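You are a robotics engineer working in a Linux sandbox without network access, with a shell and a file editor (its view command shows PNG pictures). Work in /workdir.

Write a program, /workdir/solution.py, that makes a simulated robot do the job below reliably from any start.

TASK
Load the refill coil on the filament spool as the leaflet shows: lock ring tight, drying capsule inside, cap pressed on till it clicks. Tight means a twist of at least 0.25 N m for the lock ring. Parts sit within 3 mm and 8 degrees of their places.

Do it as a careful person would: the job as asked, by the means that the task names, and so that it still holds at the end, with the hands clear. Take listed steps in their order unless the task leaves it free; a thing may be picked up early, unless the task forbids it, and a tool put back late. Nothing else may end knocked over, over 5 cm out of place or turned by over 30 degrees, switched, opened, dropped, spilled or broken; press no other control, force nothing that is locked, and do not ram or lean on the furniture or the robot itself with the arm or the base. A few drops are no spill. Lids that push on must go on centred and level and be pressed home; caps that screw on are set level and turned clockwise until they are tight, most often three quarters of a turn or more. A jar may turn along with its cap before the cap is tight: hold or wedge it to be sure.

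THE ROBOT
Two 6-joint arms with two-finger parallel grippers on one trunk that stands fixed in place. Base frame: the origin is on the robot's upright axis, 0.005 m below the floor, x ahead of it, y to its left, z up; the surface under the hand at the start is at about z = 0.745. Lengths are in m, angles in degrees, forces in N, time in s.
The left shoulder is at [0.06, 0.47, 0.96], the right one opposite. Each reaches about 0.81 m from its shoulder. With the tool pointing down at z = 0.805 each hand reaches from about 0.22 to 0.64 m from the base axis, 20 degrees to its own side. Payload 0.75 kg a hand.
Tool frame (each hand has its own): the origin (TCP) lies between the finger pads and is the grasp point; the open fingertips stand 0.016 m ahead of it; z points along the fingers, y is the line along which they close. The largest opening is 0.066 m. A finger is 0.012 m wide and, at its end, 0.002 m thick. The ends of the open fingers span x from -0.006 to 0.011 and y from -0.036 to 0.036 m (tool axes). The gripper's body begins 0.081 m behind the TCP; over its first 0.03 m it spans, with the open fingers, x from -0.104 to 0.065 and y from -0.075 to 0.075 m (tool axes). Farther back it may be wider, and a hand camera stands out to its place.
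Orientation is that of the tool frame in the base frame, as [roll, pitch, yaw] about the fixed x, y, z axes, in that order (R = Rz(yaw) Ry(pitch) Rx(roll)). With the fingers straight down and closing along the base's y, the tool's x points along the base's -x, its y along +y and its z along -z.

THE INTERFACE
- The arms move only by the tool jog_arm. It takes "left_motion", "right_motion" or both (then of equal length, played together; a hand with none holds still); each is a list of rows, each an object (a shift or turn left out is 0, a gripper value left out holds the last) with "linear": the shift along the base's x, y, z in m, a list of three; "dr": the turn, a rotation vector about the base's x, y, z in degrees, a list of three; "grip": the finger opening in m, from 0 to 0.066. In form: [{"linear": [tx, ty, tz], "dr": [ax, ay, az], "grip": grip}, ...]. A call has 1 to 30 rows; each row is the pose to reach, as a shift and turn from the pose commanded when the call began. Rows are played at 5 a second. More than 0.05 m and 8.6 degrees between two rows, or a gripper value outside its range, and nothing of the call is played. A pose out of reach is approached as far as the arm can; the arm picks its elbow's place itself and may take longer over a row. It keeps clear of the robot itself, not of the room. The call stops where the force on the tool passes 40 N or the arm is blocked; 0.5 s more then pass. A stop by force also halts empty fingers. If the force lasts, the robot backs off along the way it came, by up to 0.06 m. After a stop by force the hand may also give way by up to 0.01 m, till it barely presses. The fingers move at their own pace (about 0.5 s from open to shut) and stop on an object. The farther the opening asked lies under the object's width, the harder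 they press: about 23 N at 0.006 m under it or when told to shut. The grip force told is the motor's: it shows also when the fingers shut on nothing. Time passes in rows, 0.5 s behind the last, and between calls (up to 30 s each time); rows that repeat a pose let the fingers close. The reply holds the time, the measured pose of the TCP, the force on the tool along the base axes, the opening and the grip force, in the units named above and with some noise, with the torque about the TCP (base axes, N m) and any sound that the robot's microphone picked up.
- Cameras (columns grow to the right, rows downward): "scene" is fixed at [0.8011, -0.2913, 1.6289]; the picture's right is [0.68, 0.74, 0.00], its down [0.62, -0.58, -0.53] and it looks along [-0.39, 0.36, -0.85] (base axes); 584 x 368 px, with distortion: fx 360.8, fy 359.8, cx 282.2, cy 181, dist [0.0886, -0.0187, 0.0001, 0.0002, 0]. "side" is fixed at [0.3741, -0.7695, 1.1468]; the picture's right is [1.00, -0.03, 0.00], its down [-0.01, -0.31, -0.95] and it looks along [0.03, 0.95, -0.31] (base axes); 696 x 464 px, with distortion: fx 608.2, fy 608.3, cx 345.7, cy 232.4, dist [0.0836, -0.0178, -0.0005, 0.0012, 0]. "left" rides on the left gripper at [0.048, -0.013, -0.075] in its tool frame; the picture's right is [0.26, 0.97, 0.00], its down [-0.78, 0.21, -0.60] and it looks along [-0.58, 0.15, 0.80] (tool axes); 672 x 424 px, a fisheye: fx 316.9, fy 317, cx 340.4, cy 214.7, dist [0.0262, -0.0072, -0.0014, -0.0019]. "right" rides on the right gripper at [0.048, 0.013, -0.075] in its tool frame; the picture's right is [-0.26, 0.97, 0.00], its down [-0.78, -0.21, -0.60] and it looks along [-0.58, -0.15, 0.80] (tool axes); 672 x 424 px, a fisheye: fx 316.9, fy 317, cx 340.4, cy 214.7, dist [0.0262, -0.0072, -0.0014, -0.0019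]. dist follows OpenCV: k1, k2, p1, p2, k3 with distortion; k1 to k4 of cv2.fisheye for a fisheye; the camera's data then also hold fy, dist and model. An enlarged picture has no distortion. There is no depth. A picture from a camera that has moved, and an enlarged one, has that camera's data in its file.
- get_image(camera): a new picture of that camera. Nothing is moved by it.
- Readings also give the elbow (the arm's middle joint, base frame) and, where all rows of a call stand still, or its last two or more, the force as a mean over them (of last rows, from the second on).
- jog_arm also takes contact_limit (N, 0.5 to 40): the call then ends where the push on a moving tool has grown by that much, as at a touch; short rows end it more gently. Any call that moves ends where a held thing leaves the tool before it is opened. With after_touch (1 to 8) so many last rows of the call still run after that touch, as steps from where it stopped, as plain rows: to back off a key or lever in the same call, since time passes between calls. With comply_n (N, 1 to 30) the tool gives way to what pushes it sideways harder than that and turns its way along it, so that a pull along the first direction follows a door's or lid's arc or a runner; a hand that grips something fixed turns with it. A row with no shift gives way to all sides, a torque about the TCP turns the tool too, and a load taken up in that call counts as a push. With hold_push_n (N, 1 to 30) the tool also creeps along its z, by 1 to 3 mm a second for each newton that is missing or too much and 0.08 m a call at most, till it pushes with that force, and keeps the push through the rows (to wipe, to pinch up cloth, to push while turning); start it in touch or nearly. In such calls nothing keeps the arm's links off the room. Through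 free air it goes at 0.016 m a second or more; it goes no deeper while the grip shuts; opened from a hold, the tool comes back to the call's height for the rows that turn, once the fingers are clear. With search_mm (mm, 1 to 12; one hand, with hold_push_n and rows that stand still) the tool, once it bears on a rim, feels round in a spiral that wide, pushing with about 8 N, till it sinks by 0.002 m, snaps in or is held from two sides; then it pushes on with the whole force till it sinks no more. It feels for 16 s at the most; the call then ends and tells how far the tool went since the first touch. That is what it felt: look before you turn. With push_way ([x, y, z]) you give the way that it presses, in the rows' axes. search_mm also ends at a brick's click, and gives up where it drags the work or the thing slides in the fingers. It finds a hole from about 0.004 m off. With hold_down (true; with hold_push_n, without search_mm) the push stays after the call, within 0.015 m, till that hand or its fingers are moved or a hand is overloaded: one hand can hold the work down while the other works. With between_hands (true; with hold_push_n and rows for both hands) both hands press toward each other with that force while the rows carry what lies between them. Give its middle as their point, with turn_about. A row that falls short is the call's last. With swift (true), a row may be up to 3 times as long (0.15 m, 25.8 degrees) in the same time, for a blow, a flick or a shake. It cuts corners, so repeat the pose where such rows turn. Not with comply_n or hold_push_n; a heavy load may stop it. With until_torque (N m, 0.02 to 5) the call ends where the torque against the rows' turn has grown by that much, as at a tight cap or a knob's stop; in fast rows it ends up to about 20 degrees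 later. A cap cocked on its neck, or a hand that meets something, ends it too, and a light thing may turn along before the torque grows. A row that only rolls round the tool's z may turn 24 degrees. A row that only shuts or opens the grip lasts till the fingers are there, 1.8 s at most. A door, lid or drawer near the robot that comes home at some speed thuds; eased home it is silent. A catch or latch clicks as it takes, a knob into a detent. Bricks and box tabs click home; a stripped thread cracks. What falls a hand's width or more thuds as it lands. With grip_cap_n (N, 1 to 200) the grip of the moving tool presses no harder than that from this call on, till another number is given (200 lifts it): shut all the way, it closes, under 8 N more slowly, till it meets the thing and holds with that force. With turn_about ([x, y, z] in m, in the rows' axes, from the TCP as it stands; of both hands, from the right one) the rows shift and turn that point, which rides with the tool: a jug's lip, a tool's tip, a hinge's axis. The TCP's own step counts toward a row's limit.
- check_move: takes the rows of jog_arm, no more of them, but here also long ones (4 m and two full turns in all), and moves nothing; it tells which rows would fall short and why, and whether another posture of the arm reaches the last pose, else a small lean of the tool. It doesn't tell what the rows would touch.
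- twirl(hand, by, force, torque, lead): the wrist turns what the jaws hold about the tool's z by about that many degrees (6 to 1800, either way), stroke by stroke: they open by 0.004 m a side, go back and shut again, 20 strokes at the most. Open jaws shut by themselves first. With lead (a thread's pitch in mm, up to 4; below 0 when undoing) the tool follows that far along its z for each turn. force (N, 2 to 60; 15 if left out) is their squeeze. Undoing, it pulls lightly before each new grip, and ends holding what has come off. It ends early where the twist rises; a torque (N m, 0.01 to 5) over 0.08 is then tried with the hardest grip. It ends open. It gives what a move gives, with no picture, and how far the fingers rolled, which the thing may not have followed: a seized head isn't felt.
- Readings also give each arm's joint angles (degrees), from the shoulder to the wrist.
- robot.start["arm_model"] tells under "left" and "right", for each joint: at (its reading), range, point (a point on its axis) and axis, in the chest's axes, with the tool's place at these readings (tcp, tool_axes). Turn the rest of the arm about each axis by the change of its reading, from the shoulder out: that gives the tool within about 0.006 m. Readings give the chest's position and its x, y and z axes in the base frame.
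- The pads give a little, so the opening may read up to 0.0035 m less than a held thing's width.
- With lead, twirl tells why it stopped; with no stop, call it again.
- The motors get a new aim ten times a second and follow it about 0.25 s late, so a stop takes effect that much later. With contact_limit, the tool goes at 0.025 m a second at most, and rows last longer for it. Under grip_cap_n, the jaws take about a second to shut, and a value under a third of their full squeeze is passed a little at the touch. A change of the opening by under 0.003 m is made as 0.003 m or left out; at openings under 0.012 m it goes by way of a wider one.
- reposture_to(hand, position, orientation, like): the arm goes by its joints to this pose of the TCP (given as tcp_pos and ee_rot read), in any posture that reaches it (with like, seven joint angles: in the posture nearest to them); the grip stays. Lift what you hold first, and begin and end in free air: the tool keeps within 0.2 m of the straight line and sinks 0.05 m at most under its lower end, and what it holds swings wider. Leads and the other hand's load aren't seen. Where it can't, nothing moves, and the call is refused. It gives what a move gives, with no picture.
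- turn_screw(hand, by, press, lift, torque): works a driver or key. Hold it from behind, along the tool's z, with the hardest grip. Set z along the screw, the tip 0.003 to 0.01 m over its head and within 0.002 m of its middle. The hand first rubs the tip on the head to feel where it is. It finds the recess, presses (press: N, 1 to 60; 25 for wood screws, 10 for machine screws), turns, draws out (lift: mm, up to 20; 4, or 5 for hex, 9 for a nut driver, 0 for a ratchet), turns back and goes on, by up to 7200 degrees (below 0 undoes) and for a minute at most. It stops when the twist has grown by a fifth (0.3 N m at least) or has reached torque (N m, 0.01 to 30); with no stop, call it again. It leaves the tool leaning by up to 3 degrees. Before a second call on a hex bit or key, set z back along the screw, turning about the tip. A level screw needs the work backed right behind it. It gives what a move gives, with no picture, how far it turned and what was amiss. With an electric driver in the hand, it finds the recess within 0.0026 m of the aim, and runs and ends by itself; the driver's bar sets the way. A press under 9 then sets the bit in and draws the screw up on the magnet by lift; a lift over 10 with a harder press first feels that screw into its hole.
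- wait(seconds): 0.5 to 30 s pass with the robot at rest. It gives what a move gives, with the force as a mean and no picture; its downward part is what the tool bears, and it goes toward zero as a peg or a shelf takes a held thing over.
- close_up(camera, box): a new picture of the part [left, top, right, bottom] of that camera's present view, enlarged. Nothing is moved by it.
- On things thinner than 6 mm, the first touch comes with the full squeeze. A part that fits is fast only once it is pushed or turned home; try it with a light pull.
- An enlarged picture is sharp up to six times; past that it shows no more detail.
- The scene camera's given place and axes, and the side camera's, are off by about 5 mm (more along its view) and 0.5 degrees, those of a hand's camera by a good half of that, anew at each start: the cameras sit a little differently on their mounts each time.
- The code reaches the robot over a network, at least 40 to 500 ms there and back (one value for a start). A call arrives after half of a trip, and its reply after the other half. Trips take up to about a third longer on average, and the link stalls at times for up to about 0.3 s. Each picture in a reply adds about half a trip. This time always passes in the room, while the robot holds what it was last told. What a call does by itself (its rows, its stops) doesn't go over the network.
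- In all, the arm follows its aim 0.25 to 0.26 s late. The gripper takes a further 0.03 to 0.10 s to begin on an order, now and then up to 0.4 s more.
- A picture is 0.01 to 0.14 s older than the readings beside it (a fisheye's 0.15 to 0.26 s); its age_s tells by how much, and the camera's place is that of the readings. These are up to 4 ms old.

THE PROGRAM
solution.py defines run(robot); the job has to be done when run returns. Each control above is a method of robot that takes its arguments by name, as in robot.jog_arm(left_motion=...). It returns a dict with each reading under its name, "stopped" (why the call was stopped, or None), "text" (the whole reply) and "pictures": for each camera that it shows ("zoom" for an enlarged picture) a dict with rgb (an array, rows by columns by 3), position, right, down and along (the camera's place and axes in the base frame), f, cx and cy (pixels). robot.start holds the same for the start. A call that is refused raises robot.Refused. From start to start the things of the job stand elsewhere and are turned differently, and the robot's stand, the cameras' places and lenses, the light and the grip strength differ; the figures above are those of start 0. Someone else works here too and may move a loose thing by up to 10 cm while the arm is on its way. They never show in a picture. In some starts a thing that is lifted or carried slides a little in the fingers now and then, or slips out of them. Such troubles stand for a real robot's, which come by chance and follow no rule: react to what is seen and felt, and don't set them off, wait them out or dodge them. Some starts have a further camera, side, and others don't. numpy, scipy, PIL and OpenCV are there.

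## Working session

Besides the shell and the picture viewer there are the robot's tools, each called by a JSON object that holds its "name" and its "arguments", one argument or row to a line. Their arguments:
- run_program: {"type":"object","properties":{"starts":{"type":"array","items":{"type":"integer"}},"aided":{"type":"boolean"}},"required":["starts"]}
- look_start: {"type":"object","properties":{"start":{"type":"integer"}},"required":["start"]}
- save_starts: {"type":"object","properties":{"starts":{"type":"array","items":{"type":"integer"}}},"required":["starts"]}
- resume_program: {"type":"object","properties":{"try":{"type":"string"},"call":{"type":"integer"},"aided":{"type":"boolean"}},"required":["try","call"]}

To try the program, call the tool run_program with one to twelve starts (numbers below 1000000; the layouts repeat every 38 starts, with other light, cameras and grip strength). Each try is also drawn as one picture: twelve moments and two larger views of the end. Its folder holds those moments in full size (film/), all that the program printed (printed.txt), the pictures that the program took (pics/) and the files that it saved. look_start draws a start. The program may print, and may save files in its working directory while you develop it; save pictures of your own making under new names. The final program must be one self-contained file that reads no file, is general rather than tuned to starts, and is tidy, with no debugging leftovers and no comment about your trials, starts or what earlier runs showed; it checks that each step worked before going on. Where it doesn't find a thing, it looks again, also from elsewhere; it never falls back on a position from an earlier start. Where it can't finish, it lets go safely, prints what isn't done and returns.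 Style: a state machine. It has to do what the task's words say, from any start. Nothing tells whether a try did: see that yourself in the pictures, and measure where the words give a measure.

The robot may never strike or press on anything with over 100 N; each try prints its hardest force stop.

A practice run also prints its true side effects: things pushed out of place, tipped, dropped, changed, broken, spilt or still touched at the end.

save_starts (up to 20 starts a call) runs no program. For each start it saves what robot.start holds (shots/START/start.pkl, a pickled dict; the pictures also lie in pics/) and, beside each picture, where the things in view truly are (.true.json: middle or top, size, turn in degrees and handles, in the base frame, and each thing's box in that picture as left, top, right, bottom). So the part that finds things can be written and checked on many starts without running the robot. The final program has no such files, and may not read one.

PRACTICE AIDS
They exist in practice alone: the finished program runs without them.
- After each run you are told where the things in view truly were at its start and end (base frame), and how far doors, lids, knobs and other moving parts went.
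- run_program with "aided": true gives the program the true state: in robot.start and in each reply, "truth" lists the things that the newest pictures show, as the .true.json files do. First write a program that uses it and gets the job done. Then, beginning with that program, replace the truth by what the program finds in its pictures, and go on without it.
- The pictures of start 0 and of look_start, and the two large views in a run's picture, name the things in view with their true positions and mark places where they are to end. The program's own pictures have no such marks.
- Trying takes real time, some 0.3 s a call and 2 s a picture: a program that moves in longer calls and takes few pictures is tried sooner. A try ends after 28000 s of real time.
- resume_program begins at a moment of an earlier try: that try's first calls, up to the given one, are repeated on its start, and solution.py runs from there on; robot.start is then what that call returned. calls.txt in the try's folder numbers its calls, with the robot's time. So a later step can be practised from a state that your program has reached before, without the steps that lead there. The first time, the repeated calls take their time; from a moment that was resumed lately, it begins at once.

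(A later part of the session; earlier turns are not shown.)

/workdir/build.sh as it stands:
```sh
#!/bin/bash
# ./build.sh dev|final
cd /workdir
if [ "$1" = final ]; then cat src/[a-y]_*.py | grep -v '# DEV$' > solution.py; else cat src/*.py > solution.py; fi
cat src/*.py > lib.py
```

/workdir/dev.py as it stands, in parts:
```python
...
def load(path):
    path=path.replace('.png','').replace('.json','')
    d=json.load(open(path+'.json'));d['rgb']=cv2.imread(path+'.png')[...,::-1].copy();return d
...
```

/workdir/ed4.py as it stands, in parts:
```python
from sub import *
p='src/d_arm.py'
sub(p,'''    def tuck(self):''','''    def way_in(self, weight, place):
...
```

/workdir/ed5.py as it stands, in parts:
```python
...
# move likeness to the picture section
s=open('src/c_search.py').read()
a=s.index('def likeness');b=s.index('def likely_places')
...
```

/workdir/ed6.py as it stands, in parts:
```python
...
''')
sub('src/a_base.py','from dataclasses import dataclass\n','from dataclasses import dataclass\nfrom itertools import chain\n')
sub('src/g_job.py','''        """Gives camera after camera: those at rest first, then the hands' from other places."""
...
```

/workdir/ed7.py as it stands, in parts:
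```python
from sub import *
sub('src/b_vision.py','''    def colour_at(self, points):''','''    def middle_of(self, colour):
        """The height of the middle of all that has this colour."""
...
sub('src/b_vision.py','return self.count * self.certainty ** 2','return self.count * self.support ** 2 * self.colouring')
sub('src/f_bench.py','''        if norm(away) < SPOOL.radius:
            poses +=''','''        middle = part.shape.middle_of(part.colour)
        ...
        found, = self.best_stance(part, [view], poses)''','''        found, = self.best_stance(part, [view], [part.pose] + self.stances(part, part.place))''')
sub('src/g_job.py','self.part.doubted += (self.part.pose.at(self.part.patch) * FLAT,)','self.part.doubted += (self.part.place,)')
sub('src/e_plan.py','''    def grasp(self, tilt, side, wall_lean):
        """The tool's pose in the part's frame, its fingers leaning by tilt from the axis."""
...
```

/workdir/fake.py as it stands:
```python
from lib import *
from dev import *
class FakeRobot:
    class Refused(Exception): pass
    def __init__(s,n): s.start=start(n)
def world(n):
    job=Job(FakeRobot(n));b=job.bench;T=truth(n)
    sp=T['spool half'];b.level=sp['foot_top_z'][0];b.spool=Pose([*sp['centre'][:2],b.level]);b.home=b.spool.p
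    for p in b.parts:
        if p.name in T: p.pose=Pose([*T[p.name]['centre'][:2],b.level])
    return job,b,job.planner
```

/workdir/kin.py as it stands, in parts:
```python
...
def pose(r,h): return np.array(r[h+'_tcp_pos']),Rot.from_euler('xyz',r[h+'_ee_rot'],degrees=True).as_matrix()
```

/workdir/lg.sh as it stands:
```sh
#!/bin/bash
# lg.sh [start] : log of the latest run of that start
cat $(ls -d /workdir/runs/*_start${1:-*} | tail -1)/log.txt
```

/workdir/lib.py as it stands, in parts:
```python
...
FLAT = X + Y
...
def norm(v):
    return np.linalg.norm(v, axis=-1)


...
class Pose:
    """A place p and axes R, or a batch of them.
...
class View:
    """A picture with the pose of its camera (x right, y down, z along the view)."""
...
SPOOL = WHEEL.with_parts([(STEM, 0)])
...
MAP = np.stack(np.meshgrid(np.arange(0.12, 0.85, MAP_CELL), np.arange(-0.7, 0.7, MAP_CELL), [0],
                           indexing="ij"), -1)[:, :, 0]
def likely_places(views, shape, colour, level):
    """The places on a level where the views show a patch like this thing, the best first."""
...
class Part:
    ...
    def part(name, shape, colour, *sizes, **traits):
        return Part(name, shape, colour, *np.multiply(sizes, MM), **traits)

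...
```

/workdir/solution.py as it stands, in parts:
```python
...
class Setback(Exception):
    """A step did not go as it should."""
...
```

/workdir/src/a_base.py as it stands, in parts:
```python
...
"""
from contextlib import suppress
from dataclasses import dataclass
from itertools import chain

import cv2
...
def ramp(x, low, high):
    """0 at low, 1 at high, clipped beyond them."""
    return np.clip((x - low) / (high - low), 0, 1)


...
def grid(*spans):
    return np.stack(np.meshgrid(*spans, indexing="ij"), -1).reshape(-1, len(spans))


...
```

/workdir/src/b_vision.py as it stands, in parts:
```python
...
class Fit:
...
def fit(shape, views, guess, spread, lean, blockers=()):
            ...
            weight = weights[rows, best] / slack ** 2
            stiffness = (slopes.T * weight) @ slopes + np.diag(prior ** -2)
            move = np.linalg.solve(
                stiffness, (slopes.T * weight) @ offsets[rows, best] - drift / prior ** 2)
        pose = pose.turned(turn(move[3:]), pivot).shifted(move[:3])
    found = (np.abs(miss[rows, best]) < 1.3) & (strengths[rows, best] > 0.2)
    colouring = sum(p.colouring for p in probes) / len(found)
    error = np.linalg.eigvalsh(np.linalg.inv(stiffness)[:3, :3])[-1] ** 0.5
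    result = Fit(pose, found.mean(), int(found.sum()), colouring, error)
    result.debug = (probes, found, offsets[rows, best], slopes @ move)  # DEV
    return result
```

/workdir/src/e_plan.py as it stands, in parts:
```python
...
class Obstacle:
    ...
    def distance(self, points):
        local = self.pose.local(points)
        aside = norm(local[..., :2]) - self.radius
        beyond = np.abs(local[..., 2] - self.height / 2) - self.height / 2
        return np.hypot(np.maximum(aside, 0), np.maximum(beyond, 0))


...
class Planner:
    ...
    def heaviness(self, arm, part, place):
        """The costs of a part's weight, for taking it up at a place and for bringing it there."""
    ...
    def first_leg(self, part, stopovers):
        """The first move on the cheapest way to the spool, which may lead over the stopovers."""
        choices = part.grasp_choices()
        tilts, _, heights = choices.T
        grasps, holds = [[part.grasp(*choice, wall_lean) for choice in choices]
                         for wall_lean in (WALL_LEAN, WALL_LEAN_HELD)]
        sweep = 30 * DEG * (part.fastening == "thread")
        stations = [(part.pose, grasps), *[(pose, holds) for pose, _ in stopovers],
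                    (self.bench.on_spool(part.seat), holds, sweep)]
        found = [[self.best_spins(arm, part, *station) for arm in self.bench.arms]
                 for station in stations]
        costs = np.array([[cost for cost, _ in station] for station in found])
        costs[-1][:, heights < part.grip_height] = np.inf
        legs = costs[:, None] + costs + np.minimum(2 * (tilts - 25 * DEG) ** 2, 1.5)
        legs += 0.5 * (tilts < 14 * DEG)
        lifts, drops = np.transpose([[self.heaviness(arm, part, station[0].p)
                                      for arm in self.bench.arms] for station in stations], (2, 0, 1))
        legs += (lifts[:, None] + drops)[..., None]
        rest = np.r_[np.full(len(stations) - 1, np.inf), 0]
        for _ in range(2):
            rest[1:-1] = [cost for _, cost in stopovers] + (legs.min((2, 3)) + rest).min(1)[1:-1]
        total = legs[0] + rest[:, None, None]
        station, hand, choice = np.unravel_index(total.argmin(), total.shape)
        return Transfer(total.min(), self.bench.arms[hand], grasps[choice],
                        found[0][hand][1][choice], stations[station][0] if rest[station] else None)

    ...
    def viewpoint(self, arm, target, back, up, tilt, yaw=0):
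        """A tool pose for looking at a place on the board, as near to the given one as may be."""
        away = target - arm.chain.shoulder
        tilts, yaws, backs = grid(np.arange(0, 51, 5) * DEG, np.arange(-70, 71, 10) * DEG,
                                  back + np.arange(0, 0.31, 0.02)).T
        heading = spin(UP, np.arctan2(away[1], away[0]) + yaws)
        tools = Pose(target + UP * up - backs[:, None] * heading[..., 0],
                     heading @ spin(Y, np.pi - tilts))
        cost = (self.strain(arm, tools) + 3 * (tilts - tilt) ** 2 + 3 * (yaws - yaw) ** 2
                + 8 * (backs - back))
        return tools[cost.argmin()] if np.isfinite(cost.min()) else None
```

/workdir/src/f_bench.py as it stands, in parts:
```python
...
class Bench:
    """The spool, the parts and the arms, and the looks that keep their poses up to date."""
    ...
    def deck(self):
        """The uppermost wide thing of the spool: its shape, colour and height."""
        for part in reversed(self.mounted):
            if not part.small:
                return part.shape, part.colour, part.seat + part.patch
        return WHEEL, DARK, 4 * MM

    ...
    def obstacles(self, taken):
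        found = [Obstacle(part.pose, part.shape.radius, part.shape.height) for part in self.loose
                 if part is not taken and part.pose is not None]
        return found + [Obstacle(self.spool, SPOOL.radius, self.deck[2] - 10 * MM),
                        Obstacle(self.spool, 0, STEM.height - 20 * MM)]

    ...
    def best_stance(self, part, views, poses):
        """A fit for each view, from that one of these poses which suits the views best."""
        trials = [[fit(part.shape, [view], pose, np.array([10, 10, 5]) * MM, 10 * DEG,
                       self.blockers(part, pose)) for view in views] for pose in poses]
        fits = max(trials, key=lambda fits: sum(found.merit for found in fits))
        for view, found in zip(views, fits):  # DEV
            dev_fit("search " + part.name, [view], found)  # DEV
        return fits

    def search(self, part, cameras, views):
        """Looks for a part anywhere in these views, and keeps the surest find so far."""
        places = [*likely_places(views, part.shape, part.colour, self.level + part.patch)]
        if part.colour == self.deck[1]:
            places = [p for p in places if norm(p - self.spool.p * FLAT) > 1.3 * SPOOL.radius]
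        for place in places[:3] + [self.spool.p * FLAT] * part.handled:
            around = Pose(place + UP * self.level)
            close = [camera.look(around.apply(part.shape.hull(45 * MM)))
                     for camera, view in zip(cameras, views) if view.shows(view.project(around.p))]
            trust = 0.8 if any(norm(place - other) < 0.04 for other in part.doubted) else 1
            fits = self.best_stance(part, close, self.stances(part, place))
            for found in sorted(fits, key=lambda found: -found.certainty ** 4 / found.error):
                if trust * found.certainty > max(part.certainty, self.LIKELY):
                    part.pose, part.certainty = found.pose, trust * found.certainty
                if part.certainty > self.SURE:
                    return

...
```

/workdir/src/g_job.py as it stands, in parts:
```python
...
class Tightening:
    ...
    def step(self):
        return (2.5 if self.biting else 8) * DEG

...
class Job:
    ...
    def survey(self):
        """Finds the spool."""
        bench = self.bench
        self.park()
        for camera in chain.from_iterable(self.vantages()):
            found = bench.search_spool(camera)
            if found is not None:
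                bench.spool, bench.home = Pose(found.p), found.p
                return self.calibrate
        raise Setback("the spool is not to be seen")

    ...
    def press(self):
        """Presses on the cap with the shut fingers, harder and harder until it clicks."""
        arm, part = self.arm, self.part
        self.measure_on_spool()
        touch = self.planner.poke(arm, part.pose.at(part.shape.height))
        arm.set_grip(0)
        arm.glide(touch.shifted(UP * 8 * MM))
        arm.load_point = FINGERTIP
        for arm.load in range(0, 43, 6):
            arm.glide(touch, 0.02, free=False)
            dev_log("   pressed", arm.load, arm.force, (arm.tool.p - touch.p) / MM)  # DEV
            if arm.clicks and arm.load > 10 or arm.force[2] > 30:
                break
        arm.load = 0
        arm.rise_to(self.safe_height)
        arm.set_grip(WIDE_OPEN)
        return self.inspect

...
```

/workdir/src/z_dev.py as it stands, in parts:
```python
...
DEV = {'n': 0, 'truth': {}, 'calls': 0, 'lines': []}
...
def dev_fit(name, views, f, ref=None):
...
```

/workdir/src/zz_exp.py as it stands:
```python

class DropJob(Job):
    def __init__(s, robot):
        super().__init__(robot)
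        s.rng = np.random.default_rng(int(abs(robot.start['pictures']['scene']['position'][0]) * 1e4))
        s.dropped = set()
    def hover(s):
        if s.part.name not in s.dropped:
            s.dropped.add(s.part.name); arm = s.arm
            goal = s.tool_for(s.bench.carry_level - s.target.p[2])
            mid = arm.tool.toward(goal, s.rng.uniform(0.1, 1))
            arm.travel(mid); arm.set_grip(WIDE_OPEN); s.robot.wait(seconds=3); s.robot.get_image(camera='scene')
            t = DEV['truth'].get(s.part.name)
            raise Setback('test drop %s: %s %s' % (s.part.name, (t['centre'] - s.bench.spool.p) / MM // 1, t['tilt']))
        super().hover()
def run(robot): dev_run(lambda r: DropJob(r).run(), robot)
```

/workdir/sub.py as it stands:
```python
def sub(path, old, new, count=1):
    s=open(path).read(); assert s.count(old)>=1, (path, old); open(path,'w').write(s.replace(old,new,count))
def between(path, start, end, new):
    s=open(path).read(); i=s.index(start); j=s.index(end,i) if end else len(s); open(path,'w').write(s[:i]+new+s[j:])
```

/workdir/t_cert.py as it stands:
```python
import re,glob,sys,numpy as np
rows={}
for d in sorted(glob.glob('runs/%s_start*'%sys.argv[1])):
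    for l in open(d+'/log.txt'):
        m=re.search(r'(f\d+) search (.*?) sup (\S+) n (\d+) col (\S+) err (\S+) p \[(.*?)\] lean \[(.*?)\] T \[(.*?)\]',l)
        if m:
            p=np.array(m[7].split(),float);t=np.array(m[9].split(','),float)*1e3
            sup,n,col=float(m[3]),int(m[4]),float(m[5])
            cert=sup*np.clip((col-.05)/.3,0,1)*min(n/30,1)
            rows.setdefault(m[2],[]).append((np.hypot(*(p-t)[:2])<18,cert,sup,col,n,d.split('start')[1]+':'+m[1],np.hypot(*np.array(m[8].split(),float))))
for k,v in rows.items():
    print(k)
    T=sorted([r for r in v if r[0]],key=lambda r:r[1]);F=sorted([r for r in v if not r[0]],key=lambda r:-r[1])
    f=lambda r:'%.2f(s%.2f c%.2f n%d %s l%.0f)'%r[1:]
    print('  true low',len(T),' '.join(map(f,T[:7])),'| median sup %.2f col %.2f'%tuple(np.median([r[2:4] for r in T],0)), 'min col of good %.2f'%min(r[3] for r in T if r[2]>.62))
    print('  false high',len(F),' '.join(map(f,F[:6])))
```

```bash
cd /workdir && sed -n '1,5p' zz_full.py | grep -v "^def run" >> src/z_dev.py && echo 'def run(robot): dev_run(lambda r: Job(r).run(), robot)' > zz_full.py && ./build.sh dev && tail -5 src/z_dev.py | cut -c1-100 && python3 -c "import lib; lib.dev_move" && python3 t_cert.py 024 | cut -c1-260
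```

```text
def dev_move(job):
    m = job.move
    dev_log('==', job.part.name, m.arm.side, 'cost', m.cost, 'tilt', angle_between(m.grasp.axis, -UP
refill coil
  true low 11 0.11(s0.11 c0.50 n42 63:f033 l29) 0.84(s0.84 c0.60 n426 57:f030 l0) 0.84(s0.84 c0.55 n431 65:f030 l0) 0.85(s0.85 c0.52 n452 63:f034 l0) 0.87(s0.87 c0.51 n491 58:f030 l0) 0.88(s0.88 c0.60 n424 59:f029 l1) 0.88(s0.88 c0.49 n379 65:f029 l0) | median
  false high 0 
spool flange
  true low 13 0.61(s0.61 c0.98 n343 57:f031 l0) 0.64(s0.64 c0.82 n485 57:f033 l0) 0.65(s0.65 c0.87 n427 63:f035 l0) 0.65(s0.65 c0.77 n438 64:f030 l0) 0.71(s0.71 c0.78 n526 59:f031 l1) 0.71(s0.71 c0.69 n526 64:f031 l0) 0.72(s0.72 c0.94 n417 57:f032 l0) | median
  false high 0 
lock ring
  true low 18 0.60(s0.90 c0.25 n170 57:f036 l0) 0.68(s0.68 c0.44 n144 63:f038 l0) 0.73(s0.73 c0.69 n143 59:f033 l0) 0.74(s0.74 c0.75 n150 57:f035 l0) 0.78(s0.98 c0.29 n163 64:f032 l1) 0.82(s0.82 c0.50 n140 63:f037 l0) 0.87(s0.87 c0.82 n162 64:f033 l0) | median
  false high 0 
drying capsule
  true low 16 0.00(s0.00 c0.00 n0 58:f038 l0) 0.00(s0.00 c0.00 n0 63:f042 l0) 0.40(s0.93 c1.00 n13 59:f037 l2) 0.62(s0.62 c0.60 n60 63:f040 l12) 0.73(s0.73 c0.76 n77 57:f037 l1) 0.78(s0.78 c0.89 n86 58:f037 l0) 0.80(s0.80 c0.74 n113 57:f038 l1) | median sup 0.
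  false high 0 
stem cap
  true low 16 0.80(s0.80 c0.63 n108 57:f041 l1) 0.87(s0.87 c0.99 n107 58:f039 l0) 0.92(s0.92 c1.00 n132 64:f039 l0) 0.93(s0.93 c0.98 n124 59:f038 l1) 0.94(s0.94 c0.94 n139 59:f039 l1) 0.95(s0.95 c0.91 n126 57:f040 l0) 0.95(s0.95 c1.00 n124 64:f038 l0) | median
  false high 0 
```

{"name": "run_program", "arguments": {
  "starts": [57,58,59,63,64,65],
  "aided": true
}}

```text
start 57: the program ran to its end; ended at 1291 s after 670 calls; force stops 0; side effects: none; picture: runs/025_start57/film.png
truly, at the start (base frame, m): refill coil middle [0.53, 0.328, 0.767], turned 157.0 degrees; spool flange middle [0.5, -0.097, 0.759], turned -89.0 degrees; drying capsule middle [0.371, 0.182, 0.781], turned 116.0 degrees; lock ring middle [0.355, 0.108, 0.754], turned 31.0 degrees; stem cap middle [0.318, 0.0, 0.76], turned 48.0 degrees; spool half middle [0.496, 0.098, 0.789], turned -89.0 degrees; work board middle [0.451, 0.097, 0.75], turned -89.0 degrees
truly, at the end (base frame, m): refill coil middle [0.494, 0.099, 0.771], turned 140.0 degrees; spool flange middle [0.494, 0.099, 0.796], turned -51.0 degrees; drying capsule middle [0.494, 0.099, 0.811], turned 112.0 degrees; lock ring middle [0.494, 0.099, 0.815], turned 87.0 degrees; stem cap middle [0.494, 0.099, 0.838], turned 69.0 degrees; spool half middle [0.494, 0.099, 0.789], turned -89.0 degrees; work board middle [0.451, 0.097, 0.75], turned -89.0 degrees
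carry: test drop refill coil: [ 24. 176.  19.] 0
carry: test drop spool flange: [   3. -158.   11.] 0
carry: test drop lock ring: [-149.    5.    6.] 180
grip: the lock ring is not where it was
The lock ring took a twist of 0.47 N m.
carry: test drop drying capsule: [-75.  51.  33.] 0
carry: test drop stem cap: [-54. -30.  61.] 0
The spool is loaded.

start 58: the program ran to its end; ended at 2000 s after 1020 calls; force stops 0; side effects: none; picture: runs/025_start58/film.png
truly, at the start (base frame, m): refill coil middle [0.549, 0.203, 0.776], turned 45.0 degrees; spool flange middle [0.35, -0.241, 0.768], turned -105.0 degrees; drying capsule middle [0.409, 0.08, 0.79], turned -55.0 degrees; lock ring middle [0.372, -0.07, 0.763], turned -124.0 degrees; stem cap middle [0.382, 0.171, 0.769], turned 65.0 degrees; work board middle [0.465, -0.03, 0.759], turned -96.0 degrees; spool half middle [0.509, -0.035, 0.798], turned -96.0 degrees
truly, at the end (base frame, m): refill coil middle [0.504, -0.037, 0.78], turned -56.0 degrees; spool flange middle [0.504, -0.037, 0.805], turned -10.0 degrees; drying capsule middle [0.459, 0.018, 0.839], turned -60.0 degrees; lock ring middle [0.504, -0.038, 0.824], turned -112.0 degrees; stem cap middle [0.383, 0.172, 0.769], turned 65.0 degrees
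carry: test drop refill coil: [ 7. 63. 66.] 49
carry: test drop spool flange: [-63. -89.  31.] 21
carry: test drop lock ring: [-49.  -7.  55.] 0
The lock ring took a twist of 0.47 N m.
carry: test drop drying capsule: [-44.  62.  82.] 0
approach: the drying capsule is not where it was
approach: the drying capsule is not where it was
approach: the drying capsule is not where it was
approach: the drying capsule is not where it was
approach: the drying capsule is not where it was
approach: the drying capsule is not where it was
approach: the drying capsule is not where it was
approach: the drying capsule is not where it was
Not done: drying capsule, stem cap

start 59: the program ran to its end; ended at 1292 s after 679 calls; force stops 0; side effects: none; picture: runs/025_start59/film.png
truly, at the start (base frame, m): refill coil middle [0.436, 0.321, 0.772], turned -99.0 degrees; spool flange middle [0.482, -0.151, 0.764], turned -87.0 degrees; drying capsule middle [0.325, 0.077, 0.786], turned 96.0 degrees; lock ring middle [0.334, -0.012, 0.759], turned -23.0 degrees; stem cap middle [0.312, 0.19, 0.765], turned 68.0 degrees; work board middle [0.425, 0.041, 0.755], turned -87.0 degrees; spool half middle [0.47, 0.043, 0.794], turned -87.0 degrees; spool leaflet middle [0.747, -0.027, 0.876], turned -93.0 degrees
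truly, at the end (base frame, m): refill coil middle [0.462, 0.051, 0.776], turned -132.0 degrees; spool flange middle [0.463, 0.051, 0.801], turned -54.0 degrees; drying capsule middle [0.462, 0.051, 0.816], turned 86.0 degrees; lock ring middle [0.463, 0.051, 0.82], turned 49.0 degrees; stem cap middle [0.463, 0.051, 0.842], turned 82.0 degrees
carry: test drop refill coil: [ 0. 12. 31.] 7
carry: test drop spool flange: [  11. -157.   10.] 0
carry: the right arm stopped: stopped in row 13 (right hand): the held thing left the tool; the commanded pose is now the measured one
carry: test drop lock ring: [-37. -13.  62.] 30
The lock ring took a twist of 0.59 N m.
carry: test drop drying capsule: [-69.  16.  81.] 0
grip: the stem cap is not where it was
carry: test drop stem cap: [-42. 128.  11.] 0
The spool is loaded.

start 63: the program ran to its end; ended at 1298 s after 726 calls; force stops 0; side effects: none; picture: runs/025_start63/film.png
truly, at the start (base frame, m): refill coil middle [0.429, 0.282, 0.778], turned 179.0 degrees; spool flange middle [0.463, -0.144, 0.77], turned 86.0 degrees; drying capsule middle [0.384, 0.135, 0.792], turned -86.0 degrees; lock ring middle [0.394, 0.075, 0.765], turned 12.0 degrees; stem cap middle [0.326, -0.064, 0.771], turned 104.0 degrees; work board middle [0.477, 0.062, 0.761], turned -86.0 degrees; spool half middle [0.522, 0.065, 0.8], turned -86.0 degrees
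truly, at the end (base frame, m): refill coil middle [0.517, 0.065, 0.782], turned 85.0 degrees; spool flange middle [0.517, 0.065, 0.807], turned 38.0 degrees; drying capsule middle [0.518, 0.065, 0.822], turned -91.0 degrees; lock ring middle [0.517, 0.065, 0.826], turned -52.0 degrees; stem cap middle [0.517, 0.065, 0.848], turned -82.0 degrees
carry: test drop refill coil: [-23.  34.  70.] 50
carry: test drop spool flange: [ -39. -108.   32.] 23
carry: test drop lock ring: [-117.    5.    6.] 0
The lock ring took a twist of 0.47 N m.
carry: test drop drying capsule: [-66.  28.  82.] 0
carry: test drop stem cap: [-60. -33.  61.] 180
approach: the stem cap is not where it was
The spool is loaded.

start 64: the program ran to its end; ended at 1190 s after 695 calls; force stops 0; side effects: none; picture: runs/025_start64/film.png
truly, at the start (base frame, m): refill coil middle [0.463, 0.39, 0.766], turned 104.0 degrees; spool flange middle [0.471, -0.075, 0.757], turned -8.0 degrees; drying capsule middle [0.352, 0.191, 0.779], turned -56.0 degrees; lock ring middle [0.35, 0.097, 0.752], turned -87.0 degrees; stem cap middle [0.338, -0.058, 0.759], turned 83.0 degrees; spool half middle [0.49, 0.115, 0.788], turned -87.0 degrees; work board middle [0.445, 0.112, 0.748], turned -87.0 degrees; spool leaflet middle [0.77, 0.184, 0.87], turned -74.0 degrees
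truly, at the end (base frame, m): refill coil middle [0.486, 0.119, 0.77], turned 72.0 degrees; spool flange middle [0.486, 0.119, 0.794], turned 89.0 degrees; drying capsule middle [0.487, 0.119, 0.809], turned 158.0 degrees; lock ring middle [0.486, 0.119, 0.813], turned -135.0 degrees; stem cap middle [0.486, 0.119, 0.836], turned 10.0 degrees; spool half middle [0.486, 0.119, 0.788], turned -92.0 degrees; work board middle [0.445, 0.112, 0.748], turned -87.0 degrees
carry: test drop refill coil: [-15. 209.  19.] 0
carry: test drop spool flange: [ -11. -144.   10.] 0
carry: the left arm stopped: stopped in row 11 (left hand): the held thing left the tool; the commanded pose is now the measured one
carry: test drop lock ring: [-114.  -18.    5.] 0
The lock ring took a twist of 0.48 N m.
carry: test drop drying capsule: [-104.   51.    7.] 90
carry: test drop stem cap: [-53. -68.  12.] 8
The spool is loaded.

start 65: the program ran to its end; ended at 1118 s after 695 calls; force stops 0; side effects: none; picture: runs/025_start65/film.png
truly, at the start (base frame, m): refill coil middle [0.482, 0.3, 0.761], turned 52.0 degrees; spool flange middle [0.478, -0.175, 0.753], turned -7.0 degrees; drying capsule middle [0.425, 0.152, 0.775], turned 1.0 degrees; lock ring middle [0.39, -0.01, 0.748], turned 45.0 degrees; stem cap middle [0.345, -0.086, 0.754], turned 132.0 degrees; work board middle [0.483, 0.029, 0.744], turned -92.0 degrees; spool half middle [0.528, 0.027, 0.783], turned -92.0 degrees
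truly, at the end (base frame, m): refill coil middle [0.526, 0.028, 0.765], turned 43.0 degrees; spool flange middle [0.526, 0.028, 0.79], turned 79.0 degrees; drying capsule middle [0.527, 0.027, 0.805], turned 146.0 degrees; lock ring middle [0.526, 0.027, 0.809], turned 27.0 degrees; stem cap middle [0.526, 0.027, 0.831], turned 136.0 degrees
carry: test drop refill coil: [-30. 226.  19.] 0
carry: test drop spool flange: [-30. -94.  40.] 31
carry: test drop lock ring: [-54. -18.  55.] 0
The lock ring took a twist of 0.47 N m.
carry: test drop drying capsule: [-69.  89.   8.] 90
carry: test drop stem cap: [-135.  -89.   10.] 0
The spool is loaded.
```

```bash
cd /workdir; awk '/test drop drying/{f=1} f' runs/025_start58/log.txt | grep -vE "search (stem cap|lock ring)|twist|   h |stack|## [a-z]" | cut -c1-185 | head -14; echo; ./lg.sh 57 | grep -B9 "ring is not where" | cut -c1-185;  echo; ./lg.sh 59 | grep -B7 "cap is not where" | cut -c1-185;  echo; ./lg.sh 63 | grep -B7 "cap is not where" | cut -c1-185
```

```text
544 #### SETBACK test drop drying capsule: [-44.  62.  82.] 0
555   f166 search drying capsule sup 0.73 n 69 col 0.87 err 6.13 p [428.    52.24 753.91] lean [-0.93  2.02] T [0.459, 0.018, 0.839] 0 -60.0
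555   f167 search drying capsule sup 0.14 n 11 col 0.10 err 7.77 p [422.21  61.36 754.61] lean [5.59 3.64] T [0.459, 0.018, 0.839] 0 -60.0
555   f168 search drying capsule sup 0.00 n 0 col 0.00 err 10.00 p [425.    60.   755.78] lean [0. 0.] T [0.459, 0.018, 0.839] 0 -60.0
557 == drying capsule right cost 0.209 tilt 30.0 [ 50.49  51.9   56.64  19.41  48.79 -44.36] from [428.    52.24 753.91] [-0.02  0.04  1.  ]
560   f171 search drying capsule sup 0.45 n 98 col 0.16 err 0.77 p [383.2   47.11 749.96] lean [56.78 -7.53] T [0.459, 0.018, 0.839] 0 -60.0
560 #### SETBACK the drying capsule is not where it was
571   f173 search drying capsule sup 0.70 n 66 col 0.86 err 6.14 p [426.82  53.97 752.43] lean [-0.75  1.63] T [0.459, 0.018, 0.839] 0 -60.0
571   f174 search drying capsule sup 0.15 n 12 col 0.10 err 7.79 p [419.33  65.99 756.62] lean [7.13 1.52] T [0.459, 0.018, 0.839] 0 -60.0
571   f175 search drying capsule sup 0.00 n 0 col 0.00 err 10.00 p [420.    67.5  755.78] lean [0. 0.] T [0.459, 0.018, 0.839] 0 -60.0
574   f176 search drying capsule sup 0.20 n 23 col 0.12 err 6.62 p [529.82 212.3  775.78] lean [-54.56  15.13] T [0.459, 0.018, 0.839] 0 -60.0
574   f177 search drying capsule sup 0.33 n 57 col 0.12 err 5.88 p [539.13 205.56 762.49] lean [-56.38   9.43] T [0.459, 0.018, 0.839] 0 -60.0
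574   f178 search drying capsule sup 0.51 n 37 col 0.90 err 8.46 p [517.77 197.23 766.86] lean [-55.3   14.99] T [0.459, 0.018, 0.839] 0 -60.0
577   f179 search drying capsule sup 0.27 n 32 col 0.00 err 6.46 p [512.34 105.92 777.28] lean [-46.43  25.  ] T [0.459, 0.018, 0.839] 0 -60.0

235   f106 search stem cap sup 0.98 n 132 col 0.92 err 3.83 p [314.64   4.16 743.44] lean [ 0.47 -0.16] T [0.318, 0.0, 0.76] 0 48.0
235   f107 search stem cap sup 0.95 n 123 col 0.91 err 1.50 p [317.93  -1.94 746.21] lean [-0.03  0.32] T [0.318, 0.0, 0.76] 0 48.0
235   f108 search stem cap sup 0.79 n 106 col 0.65 err 1.76 p [318.55   9.13 742.81] lean [-0.06 -1.07] T [0.318, 0.0, 0.76] 0 48.0
235 ## plan
235 == lock ring left cost 0.344 tilt 15.0 [-49.16  32.66 104.24 -13.02  30.02  35.14] from [345.97 105.55 747.34] [0. 0. 1.]
235 ## approach
237   f109 search lock ring sup 0.86 n 290 col 0.86 err 0.28 p [345.22 107.62 748.27] lean [ 0.21 -0.76] T [0.346, 0.105, 0.754] 180 154.0
237 ## grip
239   f110 lock ring sup 0.16 n 73 col 0.00 err 0.23 p [ 1.52 -0.93  3.89] lean [-1.11  0.75] T [0.327, 0.16, 0.754] 180 149.0
239 #### SETBACK the lock ring is not where it was

600 ## next_part
600 ## plan
600 == stem cap left cost 0.347 tilt 15.0 [-47.84  20.93 125.37  -2.35  18.33   3.63] from [313.7  185.83 750.04] [-0.    0.01  1.  ]
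600 ## approach
602   f195 search stem cap sup 0.94 n 278 col 0.95 err 0.21 p [313.02 190.56 751.66] lean [-0.09 -0.01] T [0.312, 0.191, 0.765] 0 68.0
602 ## grip
604   f196 stem cap sup 0.02 n 10 col 0.00 err 0.50 p [ 2.34  1.77 -3.6 ] lean [ 2.61 -0.83] T [0.412, 0.202, 0.765] 0 60.0
604 #### SETBACK the stem cap is not where it was

632   f203 search stem cap sup 0.07 n 10 col 0.00 err 6.85 p [511.45 -74.03 781.88] lean [-8.99 26.51] T [0.465, 0.038, 0.82] 180 132.0
632   f204 search stem cap sup 0.67 n 116 col 1.00 err 3.22 p [498.08 -53.92 788.2 ] lean [ 0.24 -4.87] T [0.465, 0.038, 0.82] 180 132.0
632   f205 search stem cap sup 0.29 n 65 col 0.00 err 3.41 p [517.53 -46.54 787.52] lean [  7.79 -25.55] T [0.465, 0.038, 0.82] 180 132.0
632 ## plan
632 == stem cap right cost 5.386 tilt 140.0 [33.14 52.09 68.87 41.98 47.93 94.51] from [498.08 -53.92 788.2 ] [ 0.   -0.08 -1.  ] STOPOVER [ 368.63 -184.14  776.29] [-0.5   0.87  0.  ]
632 ## approach
635   f206 search stem cap sup 0.21 n 61 col 0.00 err 1.47 p [484.89 -48.07 786.24] lean [ -0.56 -19.82] T [0.465, 0.038, 0.82] 180 132.0
635 #### SETBACK the stem cap is not where it was
```

```bash
cd /workdir && cat > ed8.py <<'E'
from sub import *
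sub('src/f_bench.py','''        places = [*likely_places(views, part.shape, part.colour, self.level + part.patch)]
''','''        ground = self.level + self.deck[2] * (norm(MAP - self.spool.p * FLAT) < SPOOL.radius + 0.01)
        places = [*likely_places(views, part.shape, part.colour, ground[..., None] + part.patch)]
''')
E
python3 ed8.py && ./build.sh dev && sed -n '544,546p' runs/025_start58/calls.txt | cut -c1-200; cat > t_s3.py <<'E'
from fake import *
import glob
job,b,pl=world(20);b.level=.7558;b.spool=Pose([.504,-.04,b.level]);b.mounted=b.parts[:3];part=b.parts[3]
fs=sorted(glob.glob('runs/025_start58/pics/*_scene.png'))
for f in fs:
    n=int(f.split('/')[-1].split('_')[0])
    if not 545<n<600: continue
    views=[View(load('runs/025_start58/pics/%03d_%s'%(n+i,c))) for i,c in enumerate(['scene','left','right'])]
    ground = b.level + b.deck[2] * (norm(MAP - b.spool.p * FLAT) < SPOOL.radius + 0.01)
    print(n,likely_places(views, part.shape, part.colour, ground[..., None] + part.patch)[:4,:2]*1000)
E
ls runs/025_start58/pics/*_scene.png | tr '\n' ' ' | sed 's#runs/025_start58/pics/##g'; python3 t_s3.py
```

```text
544 1085.4 s get_image
545 1087.5 s jog_arm
546 1089.3 s jog_arm
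000_scene.png 009_scene.png 072_scene.png 1013_scene.png 108_scene.png 115_scene.png 192_scene.png 198_scene.png 263_scene.png 269_scene.png 595_scene.png 601_scene.png 617_scene.png 684_scene.png 750_scene.png 816_scene.png 881_scene.png 947_scene.png Traceback (most recent call last):
  File "/workdir/t_s3.py", line 8, in <module>
    views=[View(load('runs/025_start58/pics/%03d_%s'%(n+i,c))) for i,c in enumerate(['scene','left','right'])]
                ~~~~^^^^^^^^^^^^^^^^^^^^^^^^^^^^^^^^^^^^^^^^^
  File "/workdir/dev.py", line 13, in load
    d=json.load(open(path+'.json'));d['rgb']=cv2.imread(path+'.png')[...,::-1].copy();return d
                ~~~~^^^^^^^^^^^^^^
FileNotFoundError: [Errno 2] No such file or directory: 'runs/025_start58/pics/596_left.json'
```

```bash
cd /workdir && sed -i 's/545<n<600/600<n<620/' t_s3.py && python3 t_s3.py
```

```text
601 [[467.5  12.5]
 [422.5  72.5]
 [512.5 177.5]
 [495.  100. ]]
617 [[467.5  12.5]
 [420.   75. ]
 [512.5 175. ]
 [495.  100. ]]
```

```bash
cd /workdir && cat > ed9.py <<'E'
from sub import *
between('src/b_vision.py','    result = Fit(pose, found.mean()',None,'''    DEV['fit'] = (probes, found, offsets[rows, best], slopes @ move)  # DEV
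    return Fit(pose, found.mean(), int(found.sum()), colouring, error)
''')
between('src/f_bench.py','        fits = max(trials, key','    def search(self, part, cameras','''        return max(trials, key=lambda fits: sum(found.merit for found in fits))

''')
open('src/z_dev.py','a').write('''
_fit = fit
def fit(*a):
    DEV['fit'] = None; f = _fit(*a)
    if DEV['fit']: f.debug = DEV['fit']
    return f
_best = Bench.best_stance
def _bs(self, part, views, poses):
    fits = _best(self, part, views, poses)
    for view, found in zip(views, fits): dev_fit("search " + part.name, [view], found)
    return fits
Bench.best_stance = _bs
''')
sub('src/g_job.py','''        for arm.load in range(0, 43, 6):
''','''        for force in range(0, 43, 6):
            arm.load = force
''')
sub('src/g_job.py','if arm.clicks and arm.load > 10 or arm.force[2] > 30:','if (arm.clicks and force > 10) or arm.force[2] > 30:')
sub('src/e_plan.py','''        return tools[cost.argmin()] if np.isfinite(cost.min()) else None
''','''        if not np.isfinite(cost.min()):
            raise Setback(f"the {arm.side} hand cannot get to where it should look from")
        return tools[cost.argmin()]
''')
E
python3 ed9.py && ./build.sh final && cat > lint.py <<'E'
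import ast,re,collections
s=open('solution.py').read();t=ast.parse(s)
for i,l in enumerate(s.split('\n'),1):
    if len(l)>100: print('long',i,len(l),l.strip())
words=collections.Counter(re.findall(r'[A-Za-z_]\w*',s))
defs=set()
for n in ast.walk(t):
    if isinstance(n,(ast.FunctionDef,ast.ClassDef)): defs.add(n.name)
    if isinstance(n,ast.Name) and isinstance(n.ctx,ast.Store): defs.add(n.id)
    if isinstance(n,ast.Attribute) and isinstance(n.ctx,ast.Store): defs.add(n.attr)
loads={n.id for n in ast.walk(t) if isinstance(n,ast.Name) and isinstance(n.ctx,ast.Load)}|{n.attr for n in ast.walk(t) if isinstance(n,ast.Attribute) and isinstance(n.ctx,ast.Load)}
print('unused',sorted(d for d in defs-loads if not d.startswith('__')))
import builtins
glob={n.name for n in t.body if isinstance(n,(ast.FunctionDef,ast.ClassDef))}|{x.id for n in t.body if isinstance(n,ast.Assign) for x in ast.walk(n) if isinstance(x,ast.Name) and isinstance(x.ctx,ast.Store)}|{(a.asname or a.name) for n in t.body if isinstance(n,(ast.Import,ast.ImportFrom)) for a in n.names}
def funcs(b):
    for n in b:
        if isinstance(n,ast.FunctionDef): yield n
        elif isinstance(n,ast.ClassDef): yield from funcs(n.body)
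for f in funcs(t.body):
    st={n.id for n in ast.walk(f) if isinstance(n,ast.Name) and isinstance(n.ctx,ast.Store)}|{n.arg for n in ast.walk(f) if isinstance(n,ast.arg)}|{n.name for n in ast.walk(f) if isinstance(n,ast.FunctionDef) and n is not f}
    ld={n.id for n in ast.walk(f) if isinstance(n,ast.Name) and isinstance(n.ctx,ast.Load)}
    if st-ld-{'_','self'}: print(f.name,'unused local',st-ld-{'_','self'})
    if ld-st-glob-set(dir(builtins)): print(f.name,'UNDEFINED',ld-st-glob-set(dir(builtins)))
    if st&glob: print(f.name,'shadows',st&glob)
print(len(s.split('\n')),'lines', 'DEV' in s, 'dev_' in s)
E
python3 lint.py
```

```text
long 467 101 strength = contrast ** 2 / (contrast ** 2 + 0.07 ** 2) * ramp(askew / (change + 1), 0.9, 0.4)
long 589 101 """A camera at rest, the scene's or a parked hand's, with the shift that sets its place right."""
long 1061 101 places = bench.home + grid(np.arange(nearest, 0.01, step), np.arange(-0.24, 0.26, step), [0])
long 1090 102 for arm in self.bench.arms] for station in stations], (2, 0, 1))
long 1209 101 return np.min([thing.distance(places) for thing in self.obstacles(part)], axis=0) - part.size
long 1455 101 """Measures the spool from several sides, which tells how far each joint's reading is off."""
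long 1761 101 """The planned grasp on the part as it lies now, turned round it as like a pose as may be."""
long 1864 101 """Turns the held ring clockwise from start by one more step. Returns the torque it takes."""
unused ['_']
cover shadows {'outline'}
__init__ shadows {'outline'}
with_parts shadows {'outline'}
rim_edges shadows {'outline'}
wall_edges shadows {'outline'}
edges shadows {'outline'}
edges unused local {'eye', 'step'}
sparing shadows {'resting'}
run UNDEFINED {'setback'}
1885 lines False False
```

```bash
cd /workdir && cat > ed10.py <<'E'
from sub import *
import re
s=open('src/b_vision.py').read();s=re.sub(r'(?<![\w.])outline\(','profile(',s);open('src/b_vision.py','w').write(s)
sub('src/b_vision.py','''        strength = contrast ** 2 / (contrast ** 2 + 0.07 ** 2) * ramp(askew / (change + 1), 0.9, 0.4)
''','''        strength = contrast ** 2 / (contrast ** 2 + 0.07 ** 2)
        strength *= ramp(askew / (change + 1), 0.9, 0.4)
''')
sub('src/c_search.py',"with the shift that sets its place right","with the shift that corrects its place")
sub('src/e_plan.py','''        places = bench.home + grid(np.arange(nearest, 0.01, step), np.arange(-0.24, 0.26, step), [0])
        places[:, 2] = bench.level
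''','''        places = bench.home * FLAT + grid(np.arange(nearest, 0.01, step),
                                          np.arange(-0.24, 0.26, step), [bench.level])
''')
sub('src/e_plan.py','''        lifts, drops = np.transpose([[self.heaviness(arm, part, station[0].p)
                                      for arm in self.bench.arms] for station in stations], (2, 0, 1))
''','''        lifts, drops = np.moveaxis([[self.heaviness(arm, part, pose.p) for arm in self.bench.arms]
                                    for pose, *_ in stations], 2, 0)
''')
sub('src/f_bench.py','''        return np.min([thing.distance(places) for thing in self.obstacles(part)], axis=0) - part.size
''','''        distances = [thing.distance(places) for thing in self.obstacles(part)]
        return np.min(distances, axis=0) - part.size
''')
sub('src/g_job.py',"which tells how far each joint's reading is off","which tells how far the joints' readings err")
sub('src/g_job.py',"The planned grasp on the part as it lies now, turned round it as like a pose as may be.","The planned grasp on the part as it lies now, turned round it to be most like a pose.")
sub('src/g_job.py',"Turns the held ring clockwise from start by one more step. Returns the torque it takes.","Turns the held ring clockwise by one more step. Returns the torque that it takes.")
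sub('src/a_base.py','from itertools import chain\n','')
sub('src/a_base.py','from contextlib','import itertools\nfrom contextlib')
sub('src/g_job.py','in chain.from_iterable','in itertools.chain.from_iterable')
s=open('src/d_arm.py').read();s=s.replace('resting','still');open('src/d_arm.py','w').write(s)
E
python3 ed10.py && ./build.sh final && python3 lint.py && cp zz_full.py src/zz_exp.py && ./build.sh dev && python3 -c "import lib"
```

```text
unused ['_']
edges unused local {'eye', 'step'}
run UNDEFINED {'setback'}
1887 lines False False
```

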